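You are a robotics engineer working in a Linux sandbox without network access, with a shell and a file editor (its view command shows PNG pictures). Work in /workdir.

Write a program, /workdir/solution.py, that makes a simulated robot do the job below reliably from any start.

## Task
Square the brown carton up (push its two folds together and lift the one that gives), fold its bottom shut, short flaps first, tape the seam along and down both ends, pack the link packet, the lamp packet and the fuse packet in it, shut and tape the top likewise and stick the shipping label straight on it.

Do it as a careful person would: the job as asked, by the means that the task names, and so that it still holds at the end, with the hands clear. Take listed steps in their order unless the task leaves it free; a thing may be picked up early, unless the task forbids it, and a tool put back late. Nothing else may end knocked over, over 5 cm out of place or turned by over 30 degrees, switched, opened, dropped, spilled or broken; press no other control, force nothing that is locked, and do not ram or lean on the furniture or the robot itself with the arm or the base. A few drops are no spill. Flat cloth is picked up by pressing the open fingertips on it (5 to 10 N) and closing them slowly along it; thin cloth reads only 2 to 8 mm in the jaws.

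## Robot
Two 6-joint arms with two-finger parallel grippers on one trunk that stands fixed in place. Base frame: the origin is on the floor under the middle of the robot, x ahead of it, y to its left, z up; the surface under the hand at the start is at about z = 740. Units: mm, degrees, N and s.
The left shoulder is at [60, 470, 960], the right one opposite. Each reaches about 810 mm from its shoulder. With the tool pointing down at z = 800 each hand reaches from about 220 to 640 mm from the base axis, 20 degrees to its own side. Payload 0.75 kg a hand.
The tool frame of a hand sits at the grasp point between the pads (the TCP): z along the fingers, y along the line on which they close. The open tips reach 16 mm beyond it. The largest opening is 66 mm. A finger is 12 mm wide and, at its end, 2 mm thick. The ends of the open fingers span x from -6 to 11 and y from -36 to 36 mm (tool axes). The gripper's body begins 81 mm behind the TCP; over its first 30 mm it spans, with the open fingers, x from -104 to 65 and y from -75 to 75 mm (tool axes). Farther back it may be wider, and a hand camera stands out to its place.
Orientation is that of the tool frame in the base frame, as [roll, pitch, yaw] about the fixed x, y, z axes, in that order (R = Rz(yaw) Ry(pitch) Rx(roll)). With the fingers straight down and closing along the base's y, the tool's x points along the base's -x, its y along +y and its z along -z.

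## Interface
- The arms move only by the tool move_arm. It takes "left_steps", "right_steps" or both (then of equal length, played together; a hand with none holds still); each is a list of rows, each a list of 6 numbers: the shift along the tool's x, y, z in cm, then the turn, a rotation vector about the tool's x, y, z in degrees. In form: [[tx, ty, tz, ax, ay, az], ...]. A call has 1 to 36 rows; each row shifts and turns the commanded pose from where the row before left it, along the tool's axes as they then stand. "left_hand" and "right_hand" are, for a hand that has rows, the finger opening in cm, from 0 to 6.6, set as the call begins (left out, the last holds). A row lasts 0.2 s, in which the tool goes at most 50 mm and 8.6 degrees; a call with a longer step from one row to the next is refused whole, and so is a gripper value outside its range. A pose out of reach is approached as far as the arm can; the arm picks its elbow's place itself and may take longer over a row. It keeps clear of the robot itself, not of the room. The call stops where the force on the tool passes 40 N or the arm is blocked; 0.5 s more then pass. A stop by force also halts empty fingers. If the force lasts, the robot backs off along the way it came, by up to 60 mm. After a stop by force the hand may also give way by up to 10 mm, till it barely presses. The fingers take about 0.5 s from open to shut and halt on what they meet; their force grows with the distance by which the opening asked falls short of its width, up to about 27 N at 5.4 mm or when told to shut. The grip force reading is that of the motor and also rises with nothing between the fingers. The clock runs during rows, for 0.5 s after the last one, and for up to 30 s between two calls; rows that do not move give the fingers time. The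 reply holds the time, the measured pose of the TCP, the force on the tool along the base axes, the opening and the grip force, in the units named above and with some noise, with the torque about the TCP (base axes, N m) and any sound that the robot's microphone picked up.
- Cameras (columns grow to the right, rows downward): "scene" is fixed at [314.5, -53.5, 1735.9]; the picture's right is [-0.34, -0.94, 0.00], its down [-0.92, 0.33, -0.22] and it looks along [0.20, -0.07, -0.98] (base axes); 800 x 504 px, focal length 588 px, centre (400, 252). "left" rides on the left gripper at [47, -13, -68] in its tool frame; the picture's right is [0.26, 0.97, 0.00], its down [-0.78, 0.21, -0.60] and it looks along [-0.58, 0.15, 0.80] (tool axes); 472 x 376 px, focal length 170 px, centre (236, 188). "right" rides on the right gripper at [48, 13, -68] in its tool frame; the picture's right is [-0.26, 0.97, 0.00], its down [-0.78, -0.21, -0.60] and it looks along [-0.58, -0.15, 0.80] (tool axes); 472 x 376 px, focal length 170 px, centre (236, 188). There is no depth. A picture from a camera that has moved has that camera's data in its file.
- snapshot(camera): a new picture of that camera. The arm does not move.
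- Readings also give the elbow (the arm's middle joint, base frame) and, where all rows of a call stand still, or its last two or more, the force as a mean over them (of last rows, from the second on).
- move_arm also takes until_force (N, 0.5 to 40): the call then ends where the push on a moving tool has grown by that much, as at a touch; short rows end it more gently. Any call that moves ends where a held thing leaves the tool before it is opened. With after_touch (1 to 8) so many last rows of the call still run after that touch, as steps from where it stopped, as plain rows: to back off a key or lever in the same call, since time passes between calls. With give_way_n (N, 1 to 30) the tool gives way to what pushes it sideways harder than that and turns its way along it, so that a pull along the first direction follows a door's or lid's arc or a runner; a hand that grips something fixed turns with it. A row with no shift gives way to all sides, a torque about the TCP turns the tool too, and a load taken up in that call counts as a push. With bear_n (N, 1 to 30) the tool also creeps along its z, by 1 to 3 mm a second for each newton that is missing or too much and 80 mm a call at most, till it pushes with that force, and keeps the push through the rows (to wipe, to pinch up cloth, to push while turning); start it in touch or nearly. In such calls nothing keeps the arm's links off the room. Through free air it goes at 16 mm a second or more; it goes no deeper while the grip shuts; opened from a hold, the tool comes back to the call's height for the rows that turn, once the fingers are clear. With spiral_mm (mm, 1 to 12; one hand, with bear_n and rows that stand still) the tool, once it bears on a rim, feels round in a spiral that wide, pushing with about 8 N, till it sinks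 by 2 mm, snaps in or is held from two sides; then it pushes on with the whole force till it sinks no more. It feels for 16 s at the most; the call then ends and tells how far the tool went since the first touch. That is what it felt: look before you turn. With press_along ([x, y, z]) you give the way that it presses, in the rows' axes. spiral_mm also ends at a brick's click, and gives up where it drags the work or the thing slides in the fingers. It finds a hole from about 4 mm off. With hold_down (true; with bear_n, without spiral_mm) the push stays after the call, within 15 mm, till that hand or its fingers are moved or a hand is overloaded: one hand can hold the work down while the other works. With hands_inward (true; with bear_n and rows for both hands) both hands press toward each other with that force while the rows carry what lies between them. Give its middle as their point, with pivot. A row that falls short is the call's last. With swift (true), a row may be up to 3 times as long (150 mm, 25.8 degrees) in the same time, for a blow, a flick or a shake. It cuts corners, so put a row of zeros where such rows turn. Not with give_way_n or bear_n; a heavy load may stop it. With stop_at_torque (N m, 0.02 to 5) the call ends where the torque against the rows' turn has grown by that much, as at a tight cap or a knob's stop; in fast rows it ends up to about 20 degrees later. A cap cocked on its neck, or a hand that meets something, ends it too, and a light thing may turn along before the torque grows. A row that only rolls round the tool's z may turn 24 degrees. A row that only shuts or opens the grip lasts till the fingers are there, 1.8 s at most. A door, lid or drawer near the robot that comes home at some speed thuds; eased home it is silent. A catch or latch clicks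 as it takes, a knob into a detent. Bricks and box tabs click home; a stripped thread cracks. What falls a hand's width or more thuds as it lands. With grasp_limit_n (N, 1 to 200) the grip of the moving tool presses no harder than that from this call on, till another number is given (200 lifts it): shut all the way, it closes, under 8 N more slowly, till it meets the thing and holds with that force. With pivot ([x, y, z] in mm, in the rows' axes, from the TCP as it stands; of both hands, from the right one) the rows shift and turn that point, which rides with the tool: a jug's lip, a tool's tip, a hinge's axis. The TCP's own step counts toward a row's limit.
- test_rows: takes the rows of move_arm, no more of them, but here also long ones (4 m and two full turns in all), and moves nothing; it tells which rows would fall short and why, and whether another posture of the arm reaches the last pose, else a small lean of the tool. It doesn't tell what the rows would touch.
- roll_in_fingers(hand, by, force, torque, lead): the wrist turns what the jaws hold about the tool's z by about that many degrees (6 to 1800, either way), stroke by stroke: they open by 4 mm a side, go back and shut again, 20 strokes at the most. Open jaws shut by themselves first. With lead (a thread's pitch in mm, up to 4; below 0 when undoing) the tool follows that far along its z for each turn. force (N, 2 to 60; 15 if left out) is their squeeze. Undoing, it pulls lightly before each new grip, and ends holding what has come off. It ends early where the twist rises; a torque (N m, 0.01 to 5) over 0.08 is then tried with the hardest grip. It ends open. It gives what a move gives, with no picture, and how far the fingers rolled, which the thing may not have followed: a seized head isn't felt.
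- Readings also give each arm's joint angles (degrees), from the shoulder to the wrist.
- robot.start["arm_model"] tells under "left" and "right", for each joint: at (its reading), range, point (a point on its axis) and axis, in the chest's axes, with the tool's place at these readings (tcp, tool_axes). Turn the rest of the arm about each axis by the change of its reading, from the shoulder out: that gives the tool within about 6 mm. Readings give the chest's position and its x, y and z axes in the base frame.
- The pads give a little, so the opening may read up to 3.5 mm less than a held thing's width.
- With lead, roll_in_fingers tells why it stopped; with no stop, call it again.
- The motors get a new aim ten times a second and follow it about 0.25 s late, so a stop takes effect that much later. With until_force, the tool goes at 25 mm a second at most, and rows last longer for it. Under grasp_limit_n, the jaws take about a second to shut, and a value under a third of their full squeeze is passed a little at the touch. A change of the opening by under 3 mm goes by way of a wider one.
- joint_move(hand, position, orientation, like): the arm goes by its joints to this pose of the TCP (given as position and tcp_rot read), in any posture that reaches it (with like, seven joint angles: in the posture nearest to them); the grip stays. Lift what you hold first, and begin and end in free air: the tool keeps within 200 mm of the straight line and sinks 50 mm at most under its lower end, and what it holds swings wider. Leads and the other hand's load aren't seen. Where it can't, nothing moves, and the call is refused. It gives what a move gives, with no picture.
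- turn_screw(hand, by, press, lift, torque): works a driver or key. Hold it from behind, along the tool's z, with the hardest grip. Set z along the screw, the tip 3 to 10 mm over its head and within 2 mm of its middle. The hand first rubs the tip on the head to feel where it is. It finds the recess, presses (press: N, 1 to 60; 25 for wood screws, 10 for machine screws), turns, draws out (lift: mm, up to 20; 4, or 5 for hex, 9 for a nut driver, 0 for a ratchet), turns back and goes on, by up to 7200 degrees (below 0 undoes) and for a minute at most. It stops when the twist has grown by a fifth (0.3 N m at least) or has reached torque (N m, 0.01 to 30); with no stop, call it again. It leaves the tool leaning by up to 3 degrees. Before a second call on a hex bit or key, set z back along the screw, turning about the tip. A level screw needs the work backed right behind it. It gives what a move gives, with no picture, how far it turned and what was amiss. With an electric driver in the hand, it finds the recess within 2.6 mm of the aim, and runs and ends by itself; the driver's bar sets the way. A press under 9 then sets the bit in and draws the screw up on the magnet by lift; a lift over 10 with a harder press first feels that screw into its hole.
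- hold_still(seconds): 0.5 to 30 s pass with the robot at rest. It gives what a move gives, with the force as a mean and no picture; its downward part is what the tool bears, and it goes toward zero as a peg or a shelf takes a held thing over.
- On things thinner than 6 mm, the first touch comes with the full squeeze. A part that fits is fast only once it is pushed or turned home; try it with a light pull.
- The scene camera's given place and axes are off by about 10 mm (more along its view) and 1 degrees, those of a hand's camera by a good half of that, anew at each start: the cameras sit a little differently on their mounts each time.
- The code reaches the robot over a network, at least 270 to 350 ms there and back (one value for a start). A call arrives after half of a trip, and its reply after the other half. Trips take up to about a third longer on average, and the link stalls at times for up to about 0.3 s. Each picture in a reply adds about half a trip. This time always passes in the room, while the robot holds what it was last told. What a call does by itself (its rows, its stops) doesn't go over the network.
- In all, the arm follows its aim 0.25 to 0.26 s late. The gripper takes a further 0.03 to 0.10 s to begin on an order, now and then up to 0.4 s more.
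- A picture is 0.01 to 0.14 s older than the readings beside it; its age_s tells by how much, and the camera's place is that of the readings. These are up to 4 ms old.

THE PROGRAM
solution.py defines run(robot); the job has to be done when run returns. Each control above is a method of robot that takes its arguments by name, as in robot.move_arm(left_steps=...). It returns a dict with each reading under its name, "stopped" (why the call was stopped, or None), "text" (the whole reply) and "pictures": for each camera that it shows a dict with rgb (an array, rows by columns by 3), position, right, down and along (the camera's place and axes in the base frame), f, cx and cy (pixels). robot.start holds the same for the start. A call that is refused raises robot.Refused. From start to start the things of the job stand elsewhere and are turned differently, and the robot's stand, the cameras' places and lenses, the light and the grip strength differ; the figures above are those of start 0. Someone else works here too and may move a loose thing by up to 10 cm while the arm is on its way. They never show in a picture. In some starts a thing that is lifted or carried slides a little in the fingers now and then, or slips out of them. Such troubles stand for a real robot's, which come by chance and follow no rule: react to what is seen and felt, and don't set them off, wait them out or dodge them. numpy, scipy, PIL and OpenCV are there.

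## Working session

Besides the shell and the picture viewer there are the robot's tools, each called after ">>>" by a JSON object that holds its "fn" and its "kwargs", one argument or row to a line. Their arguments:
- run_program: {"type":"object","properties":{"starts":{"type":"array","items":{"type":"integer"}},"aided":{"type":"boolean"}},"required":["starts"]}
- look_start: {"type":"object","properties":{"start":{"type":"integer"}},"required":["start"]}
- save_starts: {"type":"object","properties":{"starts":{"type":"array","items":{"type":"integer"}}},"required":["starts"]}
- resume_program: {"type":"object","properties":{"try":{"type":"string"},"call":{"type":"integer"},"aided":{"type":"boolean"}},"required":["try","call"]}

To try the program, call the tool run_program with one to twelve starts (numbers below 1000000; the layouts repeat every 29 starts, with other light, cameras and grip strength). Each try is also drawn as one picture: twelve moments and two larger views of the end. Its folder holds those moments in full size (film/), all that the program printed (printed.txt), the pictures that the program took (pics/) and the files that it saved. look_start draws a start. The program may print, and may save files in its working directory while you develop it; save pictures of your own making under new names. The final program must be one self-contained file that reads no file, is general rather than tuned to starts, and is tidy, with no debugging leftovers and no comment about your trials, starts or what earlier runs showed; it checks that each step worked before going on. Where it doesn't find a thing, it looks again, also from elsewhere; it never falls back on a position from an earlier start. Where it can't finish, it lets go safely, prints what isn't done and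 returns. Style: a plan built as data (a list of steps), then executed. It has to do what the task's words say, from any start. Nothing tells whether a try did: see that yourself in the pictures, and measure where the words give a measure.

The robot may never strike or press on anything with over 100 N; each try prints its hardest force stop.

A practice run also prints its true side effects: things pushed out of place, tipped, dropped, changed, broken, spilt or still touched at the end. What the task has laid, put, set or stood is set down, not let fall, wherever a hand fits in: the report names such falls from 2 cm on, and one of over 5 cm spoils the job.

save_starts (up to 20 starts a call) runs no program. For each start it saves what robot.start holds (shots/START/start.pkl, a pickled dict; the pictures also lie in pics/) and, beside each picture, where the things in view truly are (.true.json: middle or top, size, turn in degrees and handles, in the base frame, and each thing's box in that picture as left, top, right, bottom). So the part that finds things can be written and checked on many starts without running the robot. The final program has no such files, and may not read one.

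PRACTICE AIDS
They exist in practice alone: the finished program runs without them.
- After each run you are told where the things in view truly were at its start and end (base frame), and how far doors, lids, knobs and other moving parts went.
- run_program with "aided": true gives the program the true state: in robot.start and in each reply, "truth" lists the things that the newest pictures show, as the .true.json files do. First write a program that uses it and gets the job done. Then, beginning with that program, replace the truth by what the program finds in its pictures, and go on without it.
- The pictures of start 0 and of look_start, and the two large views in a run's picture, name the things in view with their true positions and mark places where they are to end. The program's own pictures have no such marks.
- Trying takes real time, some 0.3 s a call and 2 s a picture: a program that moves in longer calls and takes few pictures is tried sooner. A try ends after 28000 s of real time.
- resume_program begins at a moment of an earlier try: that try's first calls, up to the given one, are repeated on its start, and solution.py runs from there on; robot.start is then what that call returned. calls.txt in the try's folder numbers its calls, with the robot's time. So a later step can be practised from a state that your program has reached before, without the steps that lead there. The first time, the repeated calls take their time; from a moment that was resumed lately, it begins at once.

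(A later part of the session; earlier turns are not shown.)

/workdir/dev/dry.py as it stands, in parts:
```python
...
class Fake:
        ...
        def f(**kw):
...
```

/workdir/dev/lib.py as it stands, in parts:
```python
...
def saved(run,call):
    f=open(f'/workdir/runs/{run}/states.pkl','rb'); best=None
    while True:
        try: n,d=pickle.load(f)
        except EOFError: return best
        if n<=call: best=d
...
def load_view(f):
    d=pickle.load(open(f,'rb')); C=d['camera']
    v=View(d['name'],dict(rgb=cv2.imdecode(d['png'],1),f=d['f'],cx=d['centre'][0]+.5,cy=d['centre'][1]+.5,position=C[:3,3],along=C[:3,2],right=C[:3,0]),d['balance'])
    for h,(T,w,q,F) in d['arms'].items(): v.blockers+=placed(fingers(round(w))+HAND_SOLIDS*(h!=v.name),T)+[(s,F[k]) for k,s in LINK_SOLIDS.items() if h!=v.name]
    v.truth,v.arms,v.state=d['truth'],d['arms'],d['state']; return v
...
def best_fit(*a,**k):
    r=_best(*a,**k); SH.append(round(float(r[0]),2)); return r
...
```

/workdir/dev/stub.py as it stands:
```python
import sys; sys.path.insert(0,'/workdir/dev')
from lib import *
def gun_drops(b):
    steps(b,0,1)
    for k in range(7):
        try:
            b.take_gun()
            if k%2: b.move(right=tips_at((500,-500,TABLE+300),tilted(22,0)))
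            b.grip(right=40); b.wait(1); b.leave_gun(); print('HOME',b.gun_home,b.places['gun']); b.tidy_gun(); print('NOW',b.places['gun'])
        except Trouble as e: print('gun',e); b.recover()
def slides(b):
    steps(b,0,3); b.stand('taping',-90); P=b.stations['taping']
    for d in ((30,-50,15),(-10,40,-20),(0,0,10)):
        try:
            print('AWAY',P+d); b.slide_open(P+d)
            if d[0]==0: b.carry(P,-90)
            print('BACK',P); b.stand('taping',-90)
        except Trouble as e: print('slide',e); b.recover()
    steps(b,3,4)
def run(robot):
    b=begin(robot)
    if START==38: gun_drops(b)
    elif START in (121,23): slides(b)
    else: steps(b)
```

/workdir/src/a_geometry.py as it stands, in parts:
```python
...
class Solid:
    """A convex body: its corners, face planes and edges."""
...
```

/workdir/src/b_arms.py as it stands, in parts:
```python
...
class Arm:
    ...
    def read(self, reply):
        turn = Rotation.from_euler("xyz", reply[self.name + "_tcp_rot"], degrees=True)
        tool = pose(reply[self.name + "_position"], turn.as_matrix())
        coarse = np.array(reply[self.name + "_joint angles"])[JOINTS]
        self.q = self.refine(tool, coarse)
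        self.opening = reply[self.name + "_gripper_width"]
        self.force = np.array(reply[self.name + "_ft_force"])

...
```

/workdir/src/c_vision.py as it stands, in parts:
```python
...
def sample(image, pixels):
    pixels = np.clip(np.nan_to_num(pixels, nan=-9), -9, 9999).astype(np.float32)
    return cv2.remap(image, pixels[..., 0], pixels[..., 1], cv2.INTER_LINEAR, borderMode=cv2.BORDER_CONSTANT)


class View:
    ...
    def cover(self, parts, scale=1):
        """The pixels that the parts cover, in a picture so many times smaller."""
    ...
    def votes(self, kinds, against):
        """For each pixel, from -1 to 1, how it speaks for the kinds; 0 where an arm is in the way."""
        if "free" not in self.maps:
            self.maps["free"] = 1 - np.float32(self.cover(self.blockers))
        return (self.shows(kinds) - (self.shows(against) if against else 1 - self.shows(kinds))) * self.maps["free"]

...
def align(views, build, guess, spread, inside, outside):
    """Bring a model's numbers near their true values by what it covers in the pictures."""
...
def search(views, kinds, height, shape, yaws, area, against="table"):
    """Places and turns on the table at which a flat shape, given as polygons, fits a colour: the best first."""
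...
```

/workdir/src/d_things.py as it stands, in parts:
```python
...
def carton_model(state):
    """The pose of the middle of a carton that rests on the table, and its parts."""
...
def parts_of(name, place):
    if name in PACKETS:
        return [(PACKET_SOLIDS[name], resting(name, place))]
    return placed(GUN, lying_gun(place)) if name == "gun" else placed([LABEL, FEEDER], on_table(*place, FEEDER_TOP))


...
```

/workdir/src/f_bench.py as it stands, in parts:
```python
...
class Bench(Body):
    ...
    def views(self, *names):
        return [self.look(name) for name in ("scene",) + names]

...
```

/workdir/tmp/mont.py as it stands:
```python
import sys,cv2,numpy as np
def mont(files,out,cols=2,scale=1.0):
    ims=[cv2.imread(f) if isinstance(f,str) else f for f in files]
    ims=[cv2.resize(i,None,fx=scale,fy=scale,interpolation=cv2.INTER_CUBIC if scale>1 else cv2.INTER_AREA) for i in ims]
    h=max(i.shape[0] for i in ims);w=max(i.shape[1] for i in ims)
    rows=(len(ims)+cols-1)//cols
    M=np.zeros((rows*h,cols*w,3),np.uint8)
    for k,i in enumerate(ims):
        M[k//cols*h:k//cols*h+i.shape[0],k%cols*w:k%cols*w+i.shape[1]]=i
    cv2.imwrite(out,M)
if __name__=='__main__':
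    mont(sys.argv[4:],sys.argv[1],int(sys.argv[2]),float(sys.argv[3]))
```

```bash
cd /workdir; sed -i "s/'taping'/'bottom'/g" dev/stub.py; cat > tmp/t_far2.py <<'E'
import sys,io,traceback; sys.path.insert(0,'/workdir/dev')
from dry import *
run,call,xs=sys.argv[1],int(sys.argv[2]),eval(sys.argv[3])
for x in xs:
  for yaw in (-94,-90,-86):
    r=Fake(3); b=Job.__new__(Job); b.__dict__.update(saved(run,call)); b.robot=r; r.b=b
    b.carton[:3]=x,-162,yaw
    try:
        with contextlib.redirect_stdout(io.StringIO()):
            for f,*a in SHUT_AND_TAPE: f(b,*a)
        print(x,yaw,'ok')
    except Trouble as e: print(x,yaw,e,[f'{f.name}:{f.lineno}' for f in traceback.extract_tb(e.__traceback__)][1:3])
E
(python tmp/t_far2.py 069_start177 194 "(428,434,440)" > tmp/d1.txt 2>&1 & python tmp/t_far2.py 069_start206 421 "(420,428,434)" > tmp/d2.txt 2>&1; wait); cat tmp/d1.txt tmp/d2.txt
```

```text
428 -94 ok
428 -90 ok
428 -86 ok
434 -94 the left hand cannot reach all that it has to ['fold_far:119', 'catch_shorts:94']
434 -90 ok
434 -86 ok
440 -94 the left hand cannot reach all that it has to ['fold_far:119', 'catch_shorts:94']
440 -90 ok
440 -86 ok
420 -94 ok
420 -90 ok
420 -86 ok
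428 -94 ok
428 -90 ok
428 -86 ok
434 -94 the left hand cannot reach all that it has to ['fold_far:119', 'catch_shorts:94']
434 -90 ok
434 -86 ok
```

```bash
cd /workdir; grep -n -i "gun" src/[a-f]_*.py | cut -c1-160; sed -n '/^GUN/,/^$/p;/^def lying_gun/,/^$/p;/^def find_gun/,/^def /p;/^def parts_of/,/^$/p' src/d_things.py; sed -n 1,125p src/f_bench.py
```

```text
src/d_things.py:14:# The gun lies on its side plate: x toward its head, z up.
src/d_things.py:20:GUN = [HANDLE, TAPE_ROLL, ROLLER, PLATE]
src/d_things.py:85:def lying_gun(place):
src/d_things.py:86:    """The gun's pose. Its place goes on with a roll of -90 or 90 if it stands on its tape and the end of its handle."""
src/d_things.py:89:    return on_table(x, y, yaw, -min(at(T, solid.points)[:, 2].min() for solid in GUN)) @ T
src/d_things.py:95:    return placed(GUN, lying_gun(place)) if name == "gun" else placed([LABEL, FEEDER], on_table(*place, FEEDER_TOP))
src/d_things.py:126:def find_gun(views):
src/d_things.py:127:    """How well the gun is seen, and where: on its plate or on its edge."""
src/d_things.py:129:        return parts_of("gun", place)[:2]
src/d_things.py:131:    shape = [cv2.convexHull(np.float32(solid.points[:, :2]))[:, 0] for solid in GUN[:2]]
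src/d_things.py:148:FINDERS = {"gun": find_gun, "label": find_label,
src/f_bench.py:96:        """Look where packets, gun or label are now; what is only poorly seen is looked at from elsewhere too."""
GUN = [HANDLE, TAPE_ROLL, ROLLER, PLATE]
# The label on its feeder: x along the label, away from the end that stands out.
FEEDER_TOP = 75.0
LABEL, FEEDER = block((-50, 50), (-30, 30), (-0.3, 0.3)), block((-28, 92), (-60, 60), (-FEEDER_TOP, -0.5))

def lying_gun(place):
    """The gun's pose. Its place goes on with a roll of -90 or 90 if it stands on its tape and the end of its handle."""
    x, y, yaw, roll = np.r_[place, 0][:4]
    T = pose(R=spin(-Y * np.interp(roll, (-90, 0, 90), (20.5, 0, 7.3))) @ spin(X * roll)) @ pose(-29 * Z)
    return on_table(x, y, yaw, -min(at(T, solid.points)[:, 2].min() for solid in GUN)) @ T

def parts_of(name, place):
    if name in PACKETS:
        return [(PACKET_SOLIDS[name], resting(name, place))]
    return placed(GUN, lying_gun(place)) if name == "gun" else placed([LABEL, FEEDER], on_table(*place, FEEDER_TOP))

def find_gun(views):
    """How well the gun is seen, and where: on its plate or on its edge."""
    def build(place):
        return parts_of("gun", place)[:2]

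    shape = [cv2.convexHull(np.float32(solid.points[:, :2]))[:, 0] for solid in GUN[:2]]
    guesses = search(views, "red tape", 48, shape, np.arange(-180, 180, 6), ((200, 800), (-780, -250)), "table card")
    share, place = best_fit(views, build, guesses[:2], (10, 10, 4), "red tape", None)
    guesses = [align(views, build, np.r_[place, roll], (20, 20, 10, 0), "red tape", "table card") for roll in (-90, 90)]
    on_edge = best_fit(views, build, guesses, (8, 8, 4, 0), "red tape", None)
    if on_edge[0] > share + 0.03:
        share, place = on_edge
    return 1.5 * share, place


def find_label(views):
# ---------------------------------------------------------------- the bench

SURVEY = {"left": ((430, 150, 920, 45, -135, -135), (440, 70, 940, 45, -60, -60), (400, -30, 900, 30, -60, -90),
                   (340, 210, 930, 45, -60, 135), (500, -30, 910, 45, -90, 90), (310, -100, 930, 30, -60, 45)),
          "right": ((460, -470, 970, 30, -105, 120), (330, -260, 920, 30, -15, 45), (420, -20, 920, 30, -30, 30),
                    (460, -370, 920, 30, 60, -105), (390, -40, 910, 15, 150, -45), (420, -200, 910, 30, 165, -90))}
# Places from which a hand's camera overlooks its side of the table.
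LOOKOUTS = {"left": ((320, 190, 1010, 0, 0, 0), (400, 230, 1020, 10, -90, -70), (310, 20, 1060, 0, 0, -20)),
            "right": ((330, -480, 1000, 0, 0, 0), (440, -440, 1020, 15, 90, 80), (420, -640, 980, 0, 0, 60))}


class Bench(Body):
    """The robot with its cameras, and what it knows of the things on the table."""

    def __init__(self, robot):
        super().__init__(robot)
        self.balance, self.places, self.taken = {}, {}, {}
        self.scene = self.table = self.carton = None
        self.surveys, self.creased = 0, set()

    def things(self, *but):
        """The solids of what lies on the table; the carton is taken as one lump."""
        parts = [part for name, place in self.places.items() if name not in but for part in parts_of(name, place)]
        if "carton" not in but:
            corners = np.vstack([at(T, solid.points) for solid, T in carton_model(self.carton)[1]])
            parts.append((Solid(corners), np.eye(4)))
        return parts

    def obstacles(self):
        if self.carton is None:
            return super().obstacles() + [(FURNITURE[0], pose(Z * 90))]
        return super().obstacles() + self.things()

    def let_go(self, hand, opening):
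        self.grip(**{hand: opening})
        self.arms[hand].held = []
        self.taken.pop(hand, None)

    def look(self, name):
        view = View(name, self.robot.snapshot(camera=name)["pictures"][name], self.balance.get(name))
        self.balance[name] = view.balance
        if name in HANDS:
            arm = self.arms[name]
            arm.q = view.q = arm.refine(view.given @ inv(arm.given_mount), arm.q)
            view.camera = arm.now @ arm.mount
        elif self.scene is not None:
            view.camera = self.scene
        if self.scene is not None:
            for arm in self.arms.values():
                unseen = [*HAND_SOLIDS, *LINK_SOLIDS.values()] * (arm.name == name)
                view.blockers += [part for part in arm.parts(arm.q) if part[0] not in unseen]
        return view

    def views(self, *names):
        return [self.look(name) for name in ("scene",) + names]

    def past_carton(self, views):
        """The same pictures, in which what the carton hides does not count once that is no longer flat."""
        if self.carton[SKEW] != FLAT_SKEW:
            for view in views:
                view.blockers += self.things(*self.places)
        return views

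    def survey(self):
        """Look at the table from many places and calibrate arms and cameras on it."""
        self.scene = self.carton = None
        self.park()
        views = self.views(*HANDS)
        for name in HANDS:
            for stand in SURVEY[name]:
                tool = pose(stand[:3] + Z * 15 * self.surveys, tilted(*stand[3:]))
                self.swing({name: self.arms[name].solve(tool, UPRIGHT)})
                views.append(self.look(name))
            self.park(name)
        self.surveys += 1
        places, shares = calibrate(self, views)
        if np.percentile(shares, 20) < 0.3 or np.median(shares) < 0.5:
            raise Trouble("the pictures of the flat carton do not agree")
        self.scene, self.table = views[0].camera, on_table(*places["table"])
        self.carton = flat_state(places["carton"])
        self.find(*FINDERS)

    def seek(self, hands, judge):
        """Judge pictures from where the hands are, then from elsewhere, till judge is content."""
        if judge(self.views(*hands)):
            return True
        free = [name for name in hands if not self.arms[name].held and not self.arms[name].push.any()]
        for stands in zip(*(LOOKOUTS[name] for name in free)):
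            self.reach(**{name: pose(stand[:3], tilted(*stand[3:])) for name, stand in zip(free, stands)},
                       **{name + "_hand": 6.6 for name in free})
            if judge(self.views(*hands)):
                return True
        return False

    def find(self, *names, hands=HANDS):
        """Look where packets, gun or label are now; what is only poorly seen is looked at from elsewhere too."""
        best = dict.fromkeys(names, 0.0)

        def judge(views):
            views = self.past_carton(views)
            for name in [name for name in names if best[name] < 0.6]:
                share, place = FINDERS[name](views)
                if share > max(best[name], 0.4):
                    best[name], self.places[name] = share, place
            return min(best.values()) >= 0.6

        if not self.seek(hands, judge) and not all(best.values()):
            raise Trouble("cannot find the " + " or the ".join(name for name in names if not best[name]))

    def locate(self, *hands, skew=2.0, flaps=0.0, rolls=()):
        """Look where the carton is now and how it is bent; gives how far it is from where it was thought.

        skew and flaps tell how unsure those angles are; rolls are other ways in which it may stand.
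        """
        before = self.carton
        spread = np.r_[14, 14, 4, 0, skew, np.zeros(8)]
        spread[FLAPS[self.upper_end]] = flaps = flaps * (self.upper_end in self.creased)

        def judge(views):
            guesses = [np.r_[before[PLACE], roll, before[SKEW:]] for roll in (before[ROLL], *rolls)]
            how = (spread, "card tape", "table grey")
            share, state = best_fit(views, carton_shape, guesses, *how)
            if share < 0.75:
                if flaps > 10:
                    guesses += [with_flaps(before, self.upper_end, angle) for angle in (15, 50, 90)]
```

```bash
cd /workdir; cat src/c_vision.py; sed -n '/^def find_gun/,/^def find_[a-f,h-z]/p' src/d_things.py | head -5; cat dev/stub.py
```

```text
# ---------------------------------------------------------------- seeing

# Colours as (log red/green, log blue/green), less those of the blue table: pale end, deep end, spread.
COLOURS = {"table": ((0.0, 0.0), (-0.01, 0.01), 0.15), "grey": ((0.2, -0.21), (0.21, -0.22), 0.12),
           "card": ((0.38, -0.49), (0.43, -0.57), 0.145), "tape": ((0.52, -0.78), (0.66, -1.25), 0.125),
           "fuse": ((0.65, -0.7), (0.77, -0.9), 0.13), "lamp": ((0.35, -1.0), (0.39, -2.0), 0.17),
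           "link": ((0.58, 0.13), (0.9, 0.45), 0.22), "red": ((0.85, -0.22), (1.7, -0.42), 0.22)}
LIT = 3.9       # log brightness under which a pixel is not used to tell a camera's colour cast


def camera_pose(picture):
    return pose(picture["position"], aim(picture["along"], x=np.array(picture["right"])))


def sample(image, pixels):
    pixels = np.clip(np.nan_to_num(pixels, nan=-9), -9, 9999).astype(np.float32)
    return cv2.remap(image, pixels[..., 0], pixels[..., 1], cv2.INTER_LINEAR, borderMode=cv2.BORDER_CONSTANT)


class View:
    """A picture, its camera, and what colour each pixel has."""

    def __init__(self, name, picture, balance=None):
        self.name = name
        self.rgb = picture["rgb"].astype(np.float32)
        self.f, self.centre = picture["f"], np.array([picture["cx"], picture["cy"]]) - 0.5
        self.size = np.array(self.rgb.shape[1::-1])
        self.given = self.camera = camera_pose(picture)
        self.q, self.blockers, self.maps = None, [], {}
        log = np.log(cv2.GaussianBlur(self.rgb, (0, 0), 0.7) + 4)
        tone = np.dstack([log[..., 0] - log[..., 1], log[..., 2] - log[..., 1], log.max(2)])
        self.balance = self.table_tone(tone) if balance is None else balance
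        for spread in (0.12, 0.08, 0.05):
            blue = (np.linalg.norm(tone[..., :2] - self.balance[:2], axis=2) < spread) & (tone[..., 2] > LIT)
            if blue.sum() > 3000:
                self.balance = np.median(tone[blue], 0)
        self.tone = (tone - self.balance).astype(np.float32)

    def table_tone(self, tone):
        """The tone of the bluest part of what shows in front of the robot."""
        ground = np.stack(np.broadcast_arrays(*np.ogrid[320:640:6, -640:240:6], TABLE), -1)
        seen = sample(tone, self.project(ground)).reshape(-1, 3)
        seen = seen[seen[:, 2] > LIT]
        blueness = seen[:, 1] - seen[:, 0]
        return np.median(seen[blueness >= np.percentile(blueness, 60)], 0)

    def shows(self, kinds):
        """For each pixel, from 0 to 1, how much it looks like any of the kinds named."""
        if kinds not in self.maps:
            light = self.tone[..., 2]
            if " " in kinds:
                value = np.max([self.shows(kind) for kind in kinds.split()], 0)
            elif kinds == "white":
                value = self.shows("grey") * np.clip((light - 0.1) / 0.15, 0, 1)
            elif kinds == "dark":
                value = np.clip((-light - 0.35) / 0.2, 0, 1) * (1 - self.shows("card tape link"))
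            else:
                pale, deep, spread = map(np.float32, COLOURS[kinds])
                colour, run = self.tone[..., :2] - pale, deep - pale
                off = np.linalg.norm(colour - np.clip(colour @ run / (run @ run), 0, 1)[..., None] * run, axis=2)
                value = np.clip(2.5 - 2 * off / spread, 0, 1) * np.clip((light + 1.7) / 0.3, 0, 1)
            self.maps[kinds] = value.astype(np.float32)
        return self.maps[kinds]

    def project(self, points, camera=None):
        p = at(inv(self.camera if camera is None else camera), points)
        return p[..., :2] / np.maximum(p[..., 2:], 1e-3) * self.f + self.centre

    def rays(self, pixels):
        flat = np.column_stack([(pixels - self.centre) / self.f, np.ones(len(pixels))])
        return unit(flat) @ self.camera[:3, :3].T

    def holds(self, pixels, margin=3):
        return ((pixels > margin) & (pixels < self.size - 1 - margin)).all(-1)

    def cover(self, parts, scale=1):
        """The pixels that the parts cover, in a picture so many times smaller."""
        mask, back = np.zeros(self.size[::-1] // scale, np.uint8), inv(self.camera)
        for solid, T in parts:
            points = at(back @ T, solid.points)
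            if points[:, 2].min() < 15:
                points = at(back @ T, solid.skin)
                points = points[points[:, 2] > 15]
            if len(points) > 2:
                pixels = (points[:, :2] / points[:, 2:] * self.f + self.centre + 0.5) / scale - 0.5
                cv2.fillConvexPoly(mask, cv2.convexHull(np.int32(pixels * 16)), 1, shift=4)
        return mask

    def votes(self, kinds, against):
        """For each pixel, from -1 to 1, how it speaks for the kinds; 0 where an arm is in the way."""
        if "free" not in self.maps:
            self.maps["free"] = 1 - np.float32(self.cover(self.blockers))
        return (self.shows(kinds) - (self.shows(against) if against else 1 - self.shows(kinds))) * self.maps["free"]

    def outline(self, parts, spacing=5.0):
        """Points on the outline of the parts: part index, place on it, pixel and outward normal."""
        eye, rows = self.camera[:3, 3], [np.zeros((0, 13))]
        for i, (solid, T) in enumerate(parts):
            for a, b in solid.outline(at(inv(T), eye)):
                n = max(1, int(np.linalg.norm(b - a) / spacing))
                local = a + (b - a) * ((np.arange(n) + 0.5) / n)[:, None]
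                inner = local + 0.01 * (solid.points.mean(0) - local)
                rows.append(np.column_stack([np.full(n, i), local, at(T, local),
                                             at(T, local + unit(b - a)), at(T, inner)]))
        rows = np.vstack(rows)
        rows = rows[self.holds(self.project(rows[:, 4:7]))]
        pixel, onward, inner = (self.project(rows[:, k:k + 3]) for k in (4, 7, 10))
        normal = unit(onward - pixel)[:, ::-1] * (1, -1)
        normal *= -np.sign(((inner - pixel) * normal).sum(1))[:, None]
        clear = np.ones(len(rows), bool)
        for out in (0.3, 3.0):
            clear &= np.isinf(cast(parts, eye, self.rays(pixel + out * normal)))
        if self.blockers:
            away = np.linalg.norm(rows[:, 4:7] - eye, axis=1)
            for out in (-4.0, 4.0):
                clear &= cast(self.blockers, eye, self.rays(pixel + out * normal)) > away
        return rows[clear, 0].astype(int), rows[clear, 1:4], pixel[clear], normal[clear]

    def marks(self, parts, inside, outside, reach, spacing=5.0):
        """Where the outline is really seen, within reach pixels: like outline, with the share found."""
        index, local, pixel, normal = self.outline(parts, spacing)
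        if not len(index):
            return index, local, pixel, normal, 0
        along = np.arange(-reach - 4, reach + 4.1, 0.5)
        line = pixel[:, None] + along[None, :, None] * normal[:, None]
        own = sample(self.shows(inside), line)
        other = sample(self.shows(outside) if outside else 1 - self.shows(inside), line)
        k = np.arange(8, len(along) - 8)
        step = np.mean([other[:, k + j] - other[:, k - j] for j in range(1, 7)], 0)
        score = np.minimum(step, np.max([own[:, k - j] for j in range(3, 9)], 0)) - 0.15 * abs(along[k]) / reach
        shift, found = along[k[score.argmax(1)]], score.max(1) > 0.45
        for _ in range(2):
            across = shift[:, None] + np.arange(-2.5, 2.6, 0.5)
            strip = sample(self.rgb, pixel[:, None] + across[..., None] * normal[:, None])
            if inside != "white":
                strip = strip - strip.mean(2, keepdims=True)
            change = strip[:, -1:] - strip[:, :1]
            share = ((strip - strip[:, :1]) * change).sum(2) / ((change ** 2).sum(2) + 1e-3)
            shift = shift + np.clip(2.75 - 0.5 * share.sum(1), -1, 1)
        seen = pixel + shift[:, None] * normal
        found &= self.holds(seen)
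        return index[found], local[found], seen[found], normal[found], len(found)


def misses(view, poses, marks, camera=None):
    """Pixels by which the marked outline points miss where they were seen."""
    index, local, seen, normal, _ = marks
    T = np.asarray(poses)[index]
    points = np.einsum("nij,nj->ni", T[:, :3, :3], local) + T[:, :3, 3]
    return ((view.project(points, camera) - seen) * normal).sum(1)


def robust(residual, x, scale, rounds=4):
    """Gauss-Newton steps on pixel misses that heed outliers little; x is in units of its spread."""
    for _ in range(rounds):
        miss = residual(x)
        J = np.column_stack([(residual(x + 1e-3 * e) - miss) * 1e3 for e in np.eye(len(x))])
        weight = 0.15 / scale ** 2 / (1 + (miss / scale) ** 2)
        x = x - np.linalg.solve(J.T @ (J * weight[:, None]) + np.eye(len(x)), J.T @ (weight * miss) + x)
    return x


def fit(views, build, guess, spread, inside, outside="table", reaches=(8, 5, 3)):
    """Fit a model's numbers to its outline; gives the share of the outline that agrees, and them."""
    guess, spread = np.asarray(guess, float), np.asarray(spread, float)
    x = np.zeros(len(guess))
    for reach in reaches:
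        marks = [view.marks(build(guess + x * spread), inside, outside, reach) for view in views]

        def residual(x, marks=marks):
            poses = [T for _, T in build(guess + x * spread)]
            return np.concatenate([misses(view, poses, m) for view, m in zip(views, marks)])
        x = robust(residual, x, reach / 4, 3)
    return (abs(residual(x)) < 1.5).sum() / max(40, sum(m[-1] for m in marks)), guess + x * spread


def best_fit(views, build, guesses, *how):
    return max((fit(views, build, guess, *how) for guess in guesses), key=lambda found: found[0])


def climb(score, guess, spread):
    """The numbers near a guess that score best."""
    guess, spread = np.asarray(guess, float), np.asarray(spread, float)
    x, best = np.zeros(len(guess)), score(guess)
    for step in (1.0, 1.0, 0.5, 0.5, 0.25, 0.25, 0.12, 0.12):
        for move in np.eye(len(x))[spread > 0] * step:
            for way in (move, -move):
                while (tried := score(guess + (x + way) * spread) - 0.002 * abs(x + way).sum()) > best:
                    x, best = x + way, tried
    return guess + x * spread


def align(views, build, guess, spread, inside, outside):
    """Bring a model's numbers near their true values by what it covers in the pictures."""
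    votes = [cv2.resize(view.votes(inside, outside), view.size // 2, interpolation=cv2.INTER_AREA)
             / (view.cover(build(guess), 2).sum() + 200.0) for view in views]

    def score(numbers):
        parts = build(numbers)
        return sum(vote[view.cover(parts, 2) > 0].sum() for view, vote in zip(views, votes))

    return climb(score, guess, spread)


def search(views, kinds, height, shape, yaws, area, against="table"):
    """Places and turns on the table at which a flat shape, given as polygons, fits a colour: the best first."""
    cell = 4.0
    xs, ys = np.arange(*area[0], cell), np.arange(*area[1], cell)
    grid = np.stack(np.broadcast_arrays(xs[None, :], ys[:, None], TABLE + height), -1)
    votes = np.array([sample(view.votes(kinds, against), view.project(grid)) for view in views])
    evidence = (votes.sum(0) / np.maximum(abs(votes).sum(0), 1)).astype(np.float32)
    half = int(max(np.linalg.norm(p, axis=1).max() for p in shape) / cell) + 5
    scores = []
    for yaw in yaws:
        stamp = np.zeros((2 * half + 1, 2 * half + 1), np.float32)
        for polygon in shape:
            cv2.fillPoly(stamp, [np.int32((polygon @ spin(Z * yaw)[:2, :2].T / cell + half) * 16)], 1, shift=4)
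        rim = cv2.dilate(stamp, np.ones((7, 7))) - stamp
        scores.append(cv2.filter2D(evidence, -1, 0.6 * stamp / stamp.sum() - 0.4 * rim / rim.sum(),
                                   borderType=cv2.BORDER_CONSTANT))
    scores, found = np.array(scores), []
    for _ in range(3):
        turn, row, column = np.unravel_index(scores.argmax(), scores.shape)
        found.append(np.array([xs[column], ys[row], yaws[turn]]))
        scores[:, np.linalg.norm(grid - grid[row, column], axis=2) < 70] = -1
    return found


def oblong(xs, ys):
    return np.array([(xs[0], ys[0]), (xs[1], ys[0]), (xs[1], ys[1]), (xs[0], ys[1])], float)


def find_gun(views):
    """How well the gun is seen, and where: on its plate or on its edge."""
    def build(place):
        return parts_of("gun", place)[:2]

import sys; sys.path.insert(0,'/workdir/dev')
from lib import *
def gun_drops(b):
    steps(b,0,1)
    for k in range(7):
        try:
            b.take_gun()
            if k%2: b.move(right=tips_at((500,-500,TABLE+300),tilted(22,0)))
            b.grip(right=40); b.wait(1); b.leave_gun(); print('HOME',b.gun_home,b.places['gun']); b.tidy_gun(); print('NOW',b.places['gun'])
        except Trouble as e: print('gun',e); b.recover()
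def slides(b):
    steps(b,0,3); b.stand('bottom',-90); P=b.stations['bottom']
    for d in ((30,-50,15),(-10,40,-20),(0,0,10)):
        try:
            print('AWAY',P+d); b.slide_open(P+d)
            if d[0]==0: b.carry(P,-90)
            print('BACK',P); b.stand('bottom',-90)
        except Trouble as e: print('slide',e); b.recover()
    steps(b,3,4)
def run(robot):
    b=begin(robot)
    if START==38: gun_drops(b)
    elif START in (121,23): slides(b)
    else: steps(b)
```

```bash
cd /workdir; sed -n 10,21p src/d_things.py; sed -n 60,140p dev/lib.py | cut -c1-260; cat runs/065_start38/log.txt | cut -c1-160 | tail -40; grep -h "find gun" runs/06[6-9]*/log.txt | grep -v "388 -38" | sed -E 's/.*\] \[([0-9.]+)\]/\1/' | sort -n | head -12 | tr '\n' ' '
```

```text
PACKETS = {"link": (50.0, 110.0, 35.0), "lamp": (52.0, 85.0, 38.0), "fuse": (45.0, 85.0, 30.0)}
PACKET_SOLIDS = {name: block((-w / 2, w / 2), (-l / 2, l / 2), (0, h)) for name, (w, l, h) in PACKETS.items()}
TABLE_SOLID = block((0, 1000), (-1000, 0), (-0.01, 0))
HOLLOW = block((-101, 101), (-44, 44), (-71, 71))
# The gun lies on its side plate: x toward its head, z up.
HANDLE = Solid([(x, -17 + a * y, 29 + b * z) for x in (-152, -27) for y, z in ((11, 12), (8, 15))
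                for a, b in itertools.product((1, -1), repeat=2)])
TAPE_ROLL, ROLLER = disc(35, 5, 57, (6, 54)), disc(143, -51, 11, (6, 54), 12)
PLATE = Solid([(x, y, z) for z in (0, 5)
               for x, y in ((-42, 21), (69, 20), (149, -51), (144, -59), (0, -40), (-42, -30))])
GUN = [HANDLE, TAPE_ROLL, ROLLER, PLATE]
# The label on its feeder: x along the label, away from the end that stands out.
        b=cls.__new__(cls); b.__dict__.update(best[3]); b.robot=p; p.n=best[2]; b.resumed=best[1].split('ck_')[-1][:-4]; print('resumed',best[1][13:],round(best[0],1))
        return b
    b=cls(p); b.resumed=None; return b
def tr(b):
    T=b.robot.truth; o=''
    for n,t in T.items():
        if 'now' in t: o+=f" {''.join(w[0] for w in n.split()[:2])}={t['now']:.0f}"
        elif n in('brown carton','red tape gun'): o+=f" {n.split()[-1]}={np.array(t['centre'],int)} y{t['yaw']:.0f} t{t['tilt']}"
    return o
def st(b,h):
    a=b.arms[h]; return f"{h[0]}: tip {at(a.now,TIP)} err {at(a.now,TIP)-at(a.aimed,TIP)} dq {a.q-a.goal} F {a.force} w {a.opening}"
FILM=[]
def shot(b,name='scene',centre=(430,-170,800),size=520,parts=(),tag='',px=380):
    v=b.look(name); im=draw(v,parts)
    if name=='scene':
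        c=v.project(np.array(centre,float)); r=size/2*v.f/np.linalg.norm(v.camera[:3,3]-centre); s=px/(2*r)
        im=cv2.warpAffine(im,np.array([[s,0,px/2-s*c[0]],[0,s,px*.4-s*c[1]]]),(px,int(px*.8)),flags=cv2.INTER_CUBIC)
    else: im=cv2.resize(im[::-1,::-1],(px,int(px*.8)),interpolation=cv2.INTER_AREA)
    im=np.uint8(255*(im/255.)**.75); cv2.putText(im,f'{b.robot.n} {tag}',(3,14),0,.45,(0,255,255),1)
    FILM.append(im); mont(FILM,'m.png',4); return v
START=int(os.getcwd().split('start')[-1].split('_')[0]) if 'start' in os.getcwd() else -1
def tg(b):
    t=b.robot.truth.get('red tape gun')
    if not t: return 'no gun'
    I=inv(b.right.now); c=at(I,t['centre']); h=at(I,t['handles'][0]) if 'handles' in t else c*0; d=c-h
    return f"gun tilt {t['tilt']} in tool: c {c} h {h} swing {np.degrees(np.arctan2(d[0],d[2])):.1f} pry {np.degrees(np.arctan2(d[1],np.hypot(d[0],d[2]))):.1f} low {t['foot_top_z'][0]}"
def true_roller(b):
    """roller frame in the tool: z=u, y=v, x=-w"""
    t=b.robot.truth['red tape gun']; I=inv(b.right.now); c=at(I,t['centre']); d=c-at(I,t['handles'][0])
    R=spin(Y*np.degrees(np.arctan2(d[0],d[2]))); return pose(c+R@[0,-51,143],R)
def s2(b,h,P=None):
    a=b.arms[h]; P=TIP if P is None else P[:3,3]; return f"{h[0]} {at(a.now,P).round()} e{(at(a.now,P)-at(a.aimed,P)).round()} F{a.force.round()}".replace('.','')
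DRY=False
_take=Body.take
def _logged(b,r):
    o=_take(b,r); keep(b)
    with open('joints.txt','a') as f:
        for h,a in b.arms.items():
            J=a.jacobian(a.q); tau=-(np.degrees(J[:3].T@a.force)/1000+J[3:].T@np.array(r[h+'_moment']))
            f.write(' '.join(f'{v:.3f}' for v in np.r_[h=='right',a.q,a.refine(a.told,a.refine(a.told,a.goal))-a.q,tau,a.sag(a.q)])+'\n')
    return o
Body.take=_logged
_look=Bench.look
def _kept(b,name):
    v=_look(b,name)
    pickle.dump(dict(name=name,png=cv2.imencode('.png',np.uint8(v.rgb))[1],f=v.f,centre=v.centre,camera=v.camera,balance=v.balance,
        arms={h:(a.now,a.opening,a.q,[a.base@F for F in a.frames(a.q+a.offset)]) for h,a in b.arms.items()},truth=b.robot.truth,state=getattr(b,'carton',None)),open(f'v{b.robot.n:03d}_{name}.pkl','wb'))
    return v
Bench.look=_kept
def load_view(f):
    d=pickle.load(open(f,'rb')); C=d['camera']
    v=View(d['name'],dict(rgb=cv2.imdecode(d['png'],1),f=d['f'],cx=d['centre'][0]+.5,cy=d['centre'][1]+.5,position=C[:3,3],along=C[:3,2],right=C[:3,0]),d['balance'])
    for h,(T,w,q,F) in d['arms'].items(): v.blockers+=placed(fingers(round(w))+HAND_SOLIDS*(h!=v.name),T)+[(s,F[k]) for k,s in LINK_SOLIDS.items() if h!=v.name]
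    v.truth,v.arms,v.state=d['truth'],d['arms'],d['state']; return v
def true_skew(T):
    for n,f in (('left wall',lambda a:a),('right wall',lambda a:a),('back wall',lambda a:180-a)):
        if n in T: return f(T[n]['now'])
    return 90.
SIDES=('front','right','back','left')
def true_state(T,guess):
    s=np.array(guess,float); s[SKEW]=true_skew(T) if any(n+' wall' in T for n in SIDES) else s[SKEW]
    names=['brown carton']+[n+' wall' for n in SIDES[1:]]+[f'{n} {e} flap' for e in ('bottom','top') for n in SIDES]
    for i,n in enumerate(names[4:]):
        if n in T: s[5+i]=T[n]['now']
    def res(x):
        t=s.copy(); t[:4]=x[:4]; M,parts=carton_model(t)
        r=[at(P,S.points.mean(0))+Z*x[4]-T[n]['centre'] for n,(S,P) in zip(names,parts) if n in T]
        if 'inside' in T: r.append(at(parts[0][1],[100,-42,70])+Z*x[4]-T['inside']['top'])
        return np.r_[np.ravel(r),.002*(x[:4]-s[:4])]
    o=least_squares(res,np.r_[s[:4],0]); s[:4]=o.x[:4]; true_state.extra=(round(o.x[4],1),round(abs(o.fun).max(),1)); return s
def see(b,tag='',name='scene'):
    v=shot(b,name,tag=str(tag))
    if not DRY: b.carton=true_state(b.robot.truth,b.carton); print(tag,'|',b.carton[:5],b.carton[5:].round().astype(int),*true_state.extra)
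    return carton_model(b.carton)[0]
def heard(b): return ' '.join(l for l in b.robot.last.get('text','').split('\n') if l.startswith('heard'))

def thumb(v,parts,centre,tag,px=300,size=560):
    im=draw(v,parts)
    if v.name=='scene':
        c=v.project(np.array(centre,float)); r=size/2*v.f/np.linalg.norm(v.camera[:3,3]-centre); s=px/(2*r)
        im=cv2.warpAffine(im,np.array([[s,0,px/2-s*c[0]],[0,s,px*.4-s*c[1]]]),(px,int(px*.8)),flags=cv2.INTER_CUBIC)
[166] gun _gun:191 roller [ 64.  -34.  234.8] swing 15.9 w21.8 err [ 8.9  0.6 -3.5] true swing  10.7
[174] find gun[ 422. -497.  -26.  -90.] [0.6]
HOME [ 499.8 -489.4    6. ] [ 421.7 -496.9  -25.5  -90. ]
[183] find gun[ 402. -559.  -42.] [0.36]
[186] find gun[ 402. -560.  -42.] [0.34]
[192] gun _gun:191 roller [-83.8 -34.  226.3] swing -21.9 w21.8 err [ 1.8  0.7 -0.6] true swing  -21.
[194] gun _gun:191 roller [ 56.6 -34.  237.1] swing 14.0 w21.8 err [ 3.2  0.6 -3. ] true swing  11.4
[201] find gun[ 497. -488.    7.] [0.35]
NOW [ 497.1 -488.2    6.9]
[204] find gun[ 497. -489.    6.] [0.39]
[210] gun _gun:191 roller [-74.4 -34.  230.2] swing -19.5 w21.8 err [4.2 0.2 0.3] true swing  -20.
[212] gun _gun:191 roller [ 62.6 -34.  235.5] swing 15.6 w21.8 err [ 4.  -0.  -3.6] true swing  12.7
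[219] find gun[ 459. -515.  -41.] [0.34]
HOME [ 499.8 -489.4    6. ] [ 458.8 -515.4  -40.7]
[222] find gun[ 459. -518.  -42.] [0.29]
[230] gun _gun:191 roller [-84.1 -34.  226.1] swing -22.0 w21.8 err [2.9 0.1 0.6] true swing  -22.
[232] gun _gun:191 roller [111.1 -34.  216.2] swing 28.6 w21.8 err [ 3.5  0.1 -4.5] true swing  24.9
[239] find gun[ 500. -488.    7.] [0.37]
NOW [ 499.9 -488.3    6.7]
[242] find gun[ 500. -488.    7.] [0.4]
[248] gun _gun:191 roller [-72.5 -34.  231. ] swing -19.0 w21.8 err [ 5.7 -0.2  0.2] true swing  -20.
[250] gun _gun:191 roller [ 67.6 -34.  234.8] swing 16.9 w21.8 err [ 5.3 -0.  -3.3] true swing  13.3
[258] find gun[ 423. -523.  -41.] [0.36]
HOME [ 499.8 -489.4    6. ] [ 423.2 -523.2  -41.2]
[261] find gun[ 423. -526.  -42.] [0.3]
[267] gun _gun:191 roller [-82.1 -34.  226.8] swing -21.4 w21.8 err [ 4.  -0.5  2.2] true swing  -22.
[269] gun _gun:191 roller [ 41.8 -34.  240.1] swing 10.2 w21.8 err [ 2.2  0.8 -1.1] true swing  9.4 
[276] find gun[ 496. -490.    7.] [0.41]
NOW [ 495.7 -489.5    6.7]
[279] find gun[ 495. -490.    6.] [0.39]
[285] gun _gun:191 roller [-71.2 -34.  231.4] swing -18.6 w21.8 err [ 5.8  0.5 -0.3] true swing  -19.
[287] gun _gun:191 roller [ 57.5 -34.  238.3] swing 14.3 w21.8 err [ 4.4 -0.3 -2.9] true swing  11.1
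[294] find gun[ 463. -474.  -26.  -90.]E[-3. -0.  0.] [0.63]
HOME [ 499.8 -489.4    6. ] [ 463.3 -474.5  -25.7  -90. ]
[303] find gun[ 440. -538.  -48.] [0.35]
[306] find gun[ 440. -539.  -48.] [0.27]
[312] gun _gun:191 roller [-91.7 -34.  221.9] swing -24.1 w21.8 err [0.7 0.4 0.6] true swing  -23.
[314] gun _gun:191 roller [ 50.  -34.  237.7] swing 12.3 w21.8 err [ 2.4  0.7 -1. ] true swing  10.2
[321] find gun[ 495. -491.    7.] [0.39]
NOW [ 494.7 -490.7    6.7]
[35] find gun[ 402. -546.   22.] label[522.  21. -11.] link[393.   1. -82.] lamp[467. 165. -20.] fuse[262. 149. -36.] [0.77, 0.75, 0.88, 0.74, 0.75] [35] find gun[ 403. -545.   21.] label[522.  21. -10.] link[393.   1. -81.] lamp[466. 165. -20.] fuse[262. 149. -35.] [0.76, 0.77, 1.0, 0.8, 0.81] [35] find gun[ 404. -554.   25.] label[541.  50.  25.] link[390. -43. -85.] lamp[381.  80. -51.] fuse[283. 129.   2.] [0.42, 0.76, 0.92, 0.91, 0.97] [35] find gun[ 425. -571.   15.] label[532.  11.  -1.] link[397. -24.  65.] lamp[390. 146.  13.] fuse[276. 154.  40.] [0.71, 0.74, 0.74, 0.9, 0.96] [35] find gun[ 443. -565.   14.] label[489. 144.  -4.] link[ 562. -113.   27.] lamp[304. 117.  -9.] fuse[439.  -8. -61.] [0.45, 0.66, 0.97, 0.92, 0.95] [35] find gun[ 444. -565.   14.] label[488. 144.  -4.] link[ 562. -113.   27.] lamp[303. 117.  -9.] fuse[439.  -8. -61.] [0.46, 0.66, 0.97, 0.93, 0.95] [35] find gun[ 445. -565.   15.] label[489. 143.  -4.] link[ 563. -113.   27.] lamp[304. 116.  -9.] fuse[440.  -9. -61.] [0.39, 0.7, 1.0, 0.96, 0.89] [35] find gun[ 461. -504.   12.] label[574.  86.  -0.] link[428.  61. -69.] lamp[399. 221. -67.] fuse[302.  58.  19.] [0.68, 0.72, 0.97, 0.72, 0.72] [35] find gun[ 469. -501.   13.] label[574.  91.   1.] link[469.  31. -80.] lamp[475. 145. -50.] fuse[298. 164. -67.] [0.42, 0.74, 0.82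, 0.98, 0.8] [35] find gun[ 470. -519.   20.] label[564. 140.   1.] link[382.  38.  49.] lamp[428. 202.  15.] fuse[326. 229.  25.] [0.86, 0.82, 0.65, 0.66, 0.65] [35] find gun[ 472. -494.   13.] label[572.  99.   1.] link[448. 233. -16.] lamp[363.  28.  80.] fuse[328. 201. -21.] [0.73, 1.0, 0.98, 0.74, 0.76] [35] find gun[ 473. -499.   12.] label[573.  97.   1.] link[450. 231. -16.] lamp[364.  25.  80.] fuse[328. 199. -21.] [0.71, 1.0, 0.97, 0.8, 0.79] 
```

```bash
cd /workdir; mkdir -p tmp/src069b; cp src/*.py tmp/src069b/; grep -l "cannot find the gun" runs/06[3-9]*/printed.txt; cat > tmp/t_flip.py <<'E'
import sys; sys.path.insert(0,'/workdir/dev')
from lib import *
import re,random
def hyp(views):
    build=lambda p: parts_of('gun',p)[:2]
    out=[]
    for roll in (0,180):
        shape = [cv2.convexHull(np.float32(at(T,solid.points)[:, :2]))[:, 0] for solid,T in build((0,0,0,roll))]
        g = search(views, "red tape", 48, shape, np.arange(-180, 180, 6), ((200, 800), (-780, -250)), "table card")
        out.append(best_fit(views, build, [np.r_[p,roll] for p in g[:2]], (10, 10, 4, 0), "red tape", None))
    g = [align(views, build, np.r_[out[0][1][:3], roll], (20, 20, 10, 0), "red tape", "table card") for roll in (-90, 90)]
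    out.append(best_fit(views, build, g, (8, 8, 4, 0), "red tape", None))
    def plate(p):
        parts=parts_of('gun',p); s=n=0
        for v in views[:1]:
            m=(v.cover(parts[3:])*v.cover(parts[1:2]))>0; vo=v.votes('red tape',None)[m]; s+=vo.sum(); n+=abs(vo).sum()
        return round(s/(n+1),2)
    return [(round(s,2),p.round().astype(int).tolist(),plate(p)) for s,p in out]
def V(run,n):
    vs=[load_view(glob.glob(f'/workdir/runs/{run}/v{k:03d}_*.pkl')[0]) for k in (n-1,n)]
    for v in vs:
        if v.state[SKEW]!=FLAT_SKEW: v.blockers.append((Solid(np.vstack([at(T,s.points) for s,T in carton_model(v.state)[1]])),np.eye(4)))
    return vs
if __name__=='__main__':
  for n in (272,276,279,282,328,331,334,337): print(n,*hyp(V('069_start179',n)))
  L=[(f.split('/')[-2],int(m)) for f in sorted(glob.glob('/workdir/runs/06[5-9]*/log.txt')) for m in re.findall(r'\[(\d+)\] find gun\[[^\]]*\](?:E\[[^\]]*\])? \[',open(f).read()) if '069_start179' not in f]
  random.seed(1)
  for run,n in random.sample(L,16): print(run,n,*hyp(V(run,n)))
E
time python tmp/t_flip.py
```

```text
272 (np.float64(0.24), [376, -451, 55, 0], np.float32(-0.69)) (np.float64(0.54), [376, -451, 74, 180], np.float32(-1.0)) (np.float64(0.22), [376, -458, 64, 90], np.float32(-1.0))
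276 (np.float64(0.21), [387, -385, -90, 0], np.float32(-1.0)) (np.float64(0.47), [377, -450, 75, 180], np.float32(-1.0)) (np.float64(0.1), [386, -374, -83, -90], np.float32(-1.0))
279 (np.float64(0.25), [376, -453, 55, 0], np.float32(-0.66)) (np.float64(0.51), [378, -452, 74, 180], np.float32(-1.0)) (np.float64(0.21), [380, -462, 63, 90], np.float32(-1.0))
282 (np.float64(0.31), [388, -385, -91, 0], np.float32(-1.0)) (np.float64(0.56), [377, -453, 74, 180], np.float32(-1.0)) (np.float64(0.17), [396, -367, -73, 90], np.float32(0.13))
328 (np.float64(0.18), [376, -452, 57, 0], np.float32(0.0)) (np.float64(0.43), [371, -456, 76, 180], np.float32(0.0)) (np.float64(0.05), [425, -440, 52, -90], np.float32(-0.97))
331 (np.float64(0.2), [387, -385, -91, 0], np.float32(-1.0)) (np.float64(0.45), [376, -451, 75, 180], np.float32(-1.0)) (np.float64(0.09), [384, -375, -81, -90], np.float32(-1.0))
334 (np.float64(0.26), [376, -453, 54, 0], np.float32(-0.67)) (np.float64(0.49), [378, -452, 74, 180], np.float32(-1.0)) (np.float64(0.21), [381, -462, 62, 90], np.float32(-1.0))
337 (np.float64(0.31), [388, -386, -91, 0], np.float32(-1.0)) (np.float64(0.62), [377, -452, 74, 180], np.float32(-1.0)) (np.float64(0.15), [392, -370, -72, -90], np.float32(-0.99))
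065_start38 321 (np.float64(0.6), [495, -491, 7, 0], np.float32(0.5)) (np.float64(0.25), [563, -486, 166, 180], np.float32(0.41)) (np.float64(0.39), [490, -488, 17, -90], np.float32(-0.21))
068_start187 213 (np.float64(0.53), [423, -569, 16, 0], np.float32(0.61)) (np.float64(0.15), [428, -563, 34, 180], np.float32(0.62)) (np.float64(0.31), [420, -567, 27, -90], np.float32(0.33))
069_start206 213 (np.float64(0.66), [573, -553, 15, 0], np.float32(0.56)) (np.float64(0.25), [643, -538, 173, 180], np.float32(0.24)) (np.float64(0.23), [569, -549, 27, -90], np.float32(-0.33))
069_start198 209 (np.float64(0.53), [505, -529, 14, 0], np.float32(0.55)) (np.float64(0.27), [571, -518, 172, 180], np.float32(0.59)) (np.float64(0.23), [500, -527, 24, -90], np.float32(0.35))
065_start38 155 (np.float64(0.57), [498, -487, 7, 0], np.float32(0.49)) (np.float64(0.27), [498, -481, 28, 180], np.float32(0.48)) (np.float64(0.4), [494, -484, 18, -90], np.float32(-0.16))
066_start166 188 (np.float64(0.45), [543, -442, 17, 0], np.float32(0.61)) (np.float64(0.18), [551, -441, 33, 180], np.float32(0.59)) (np.float64(0.36), [535, -444, 27, -90], np.float32(0.1))
065_start38 279 (np.float64(0.58), [495, -490, 6, 0], np.float32(0.49)) (np.float64(0.23), [496, -482, 27, 180], np.float32(0.48)) (np.float64(0.39), [491, -488, 17, -90], np.float32(-0.25))
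067_start185 256 (np.float64(0.53), [515, -559, -1, 0], np.float32(0.62)) (np.float64(0.23), [516, -553, 21, 180], np.float32(0.59)) (np.float64(0.35), [512, -555, 10, -90], np.float32(-0.11))
069_start197 495 (np.float64(0.57), [533, -534, 2, 0], np.float32(0.61)) (np.float64(0.26), [600, -536, 161, 180], np.float32(0.65)) (np.float64(0.38), [531, -531, 13, -90], np.float32(0.23))
067_start178 452 (np.float64(0.58), [559, -560, 12, 0], np.float32(0.66)) (np.float64(0.31), [625, -549, 170, 180], np.float32(0.57)) (np.float64(0.28), [554, -559, 22, -90], np.float32(-0.19))
067_start180 496 (np.float64(0.6), [458, -508, 12, 0], np.float32(0.54)) (np.float64(0.26), [526, -496, 169, 180], np.float32(0.52)) (np.float64(0.35), [452, -504, 24, -90], np.float32(-0.1))
068_start206 326 (np.float64(0.63), [573, -554, 16, 0], np.float32(0.58)) (np.float64(0.24), [644, -539, 174, 180], np.float32(0.19)) (np.float64(0.25), [567, -548, 28, -90], np.float32(-0.27))
067_start174 204 (np.float64(0.59), [535, -532, -6, 0], np.float32(0.58)) (np.float64(0.24), [535, -526, 16, 180], np.float32(0.58)) (np.float64(0.37), [533, -530, 4, -90], np.float32(-0.03))
069_start201 429 (np.float64(0.62), [491, -517, 5, 0], np.float32(0.6)) (np.float64(0.3), [557, -514, 164, 180], np.float32(0.55)) (np.float64(0.38), [486, -514, 16, -90], np.float32(-0.11))
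066_start157 523 (np.float64(0.59), [398, -540, 24, 0], np.float32(0.54)) (np.float64(0.27), [462, -519, -178, 180], np.float32(0.59)) (np.float64(0.37), [394, -540, 34, -90], np.float32(0.27))
065_start38 222 (np.float64(0.69), [459, -518, -42, 0], np.float32(0.63)) (np.float64(0.21), [507, -564, 119, 180], np.float32(0.7)) (np.float64(0.29), [448, -521, -36, 90], np.float32(0.83))
real	0m15.588s
user	0m15.395s
sys	0m0.160s
```

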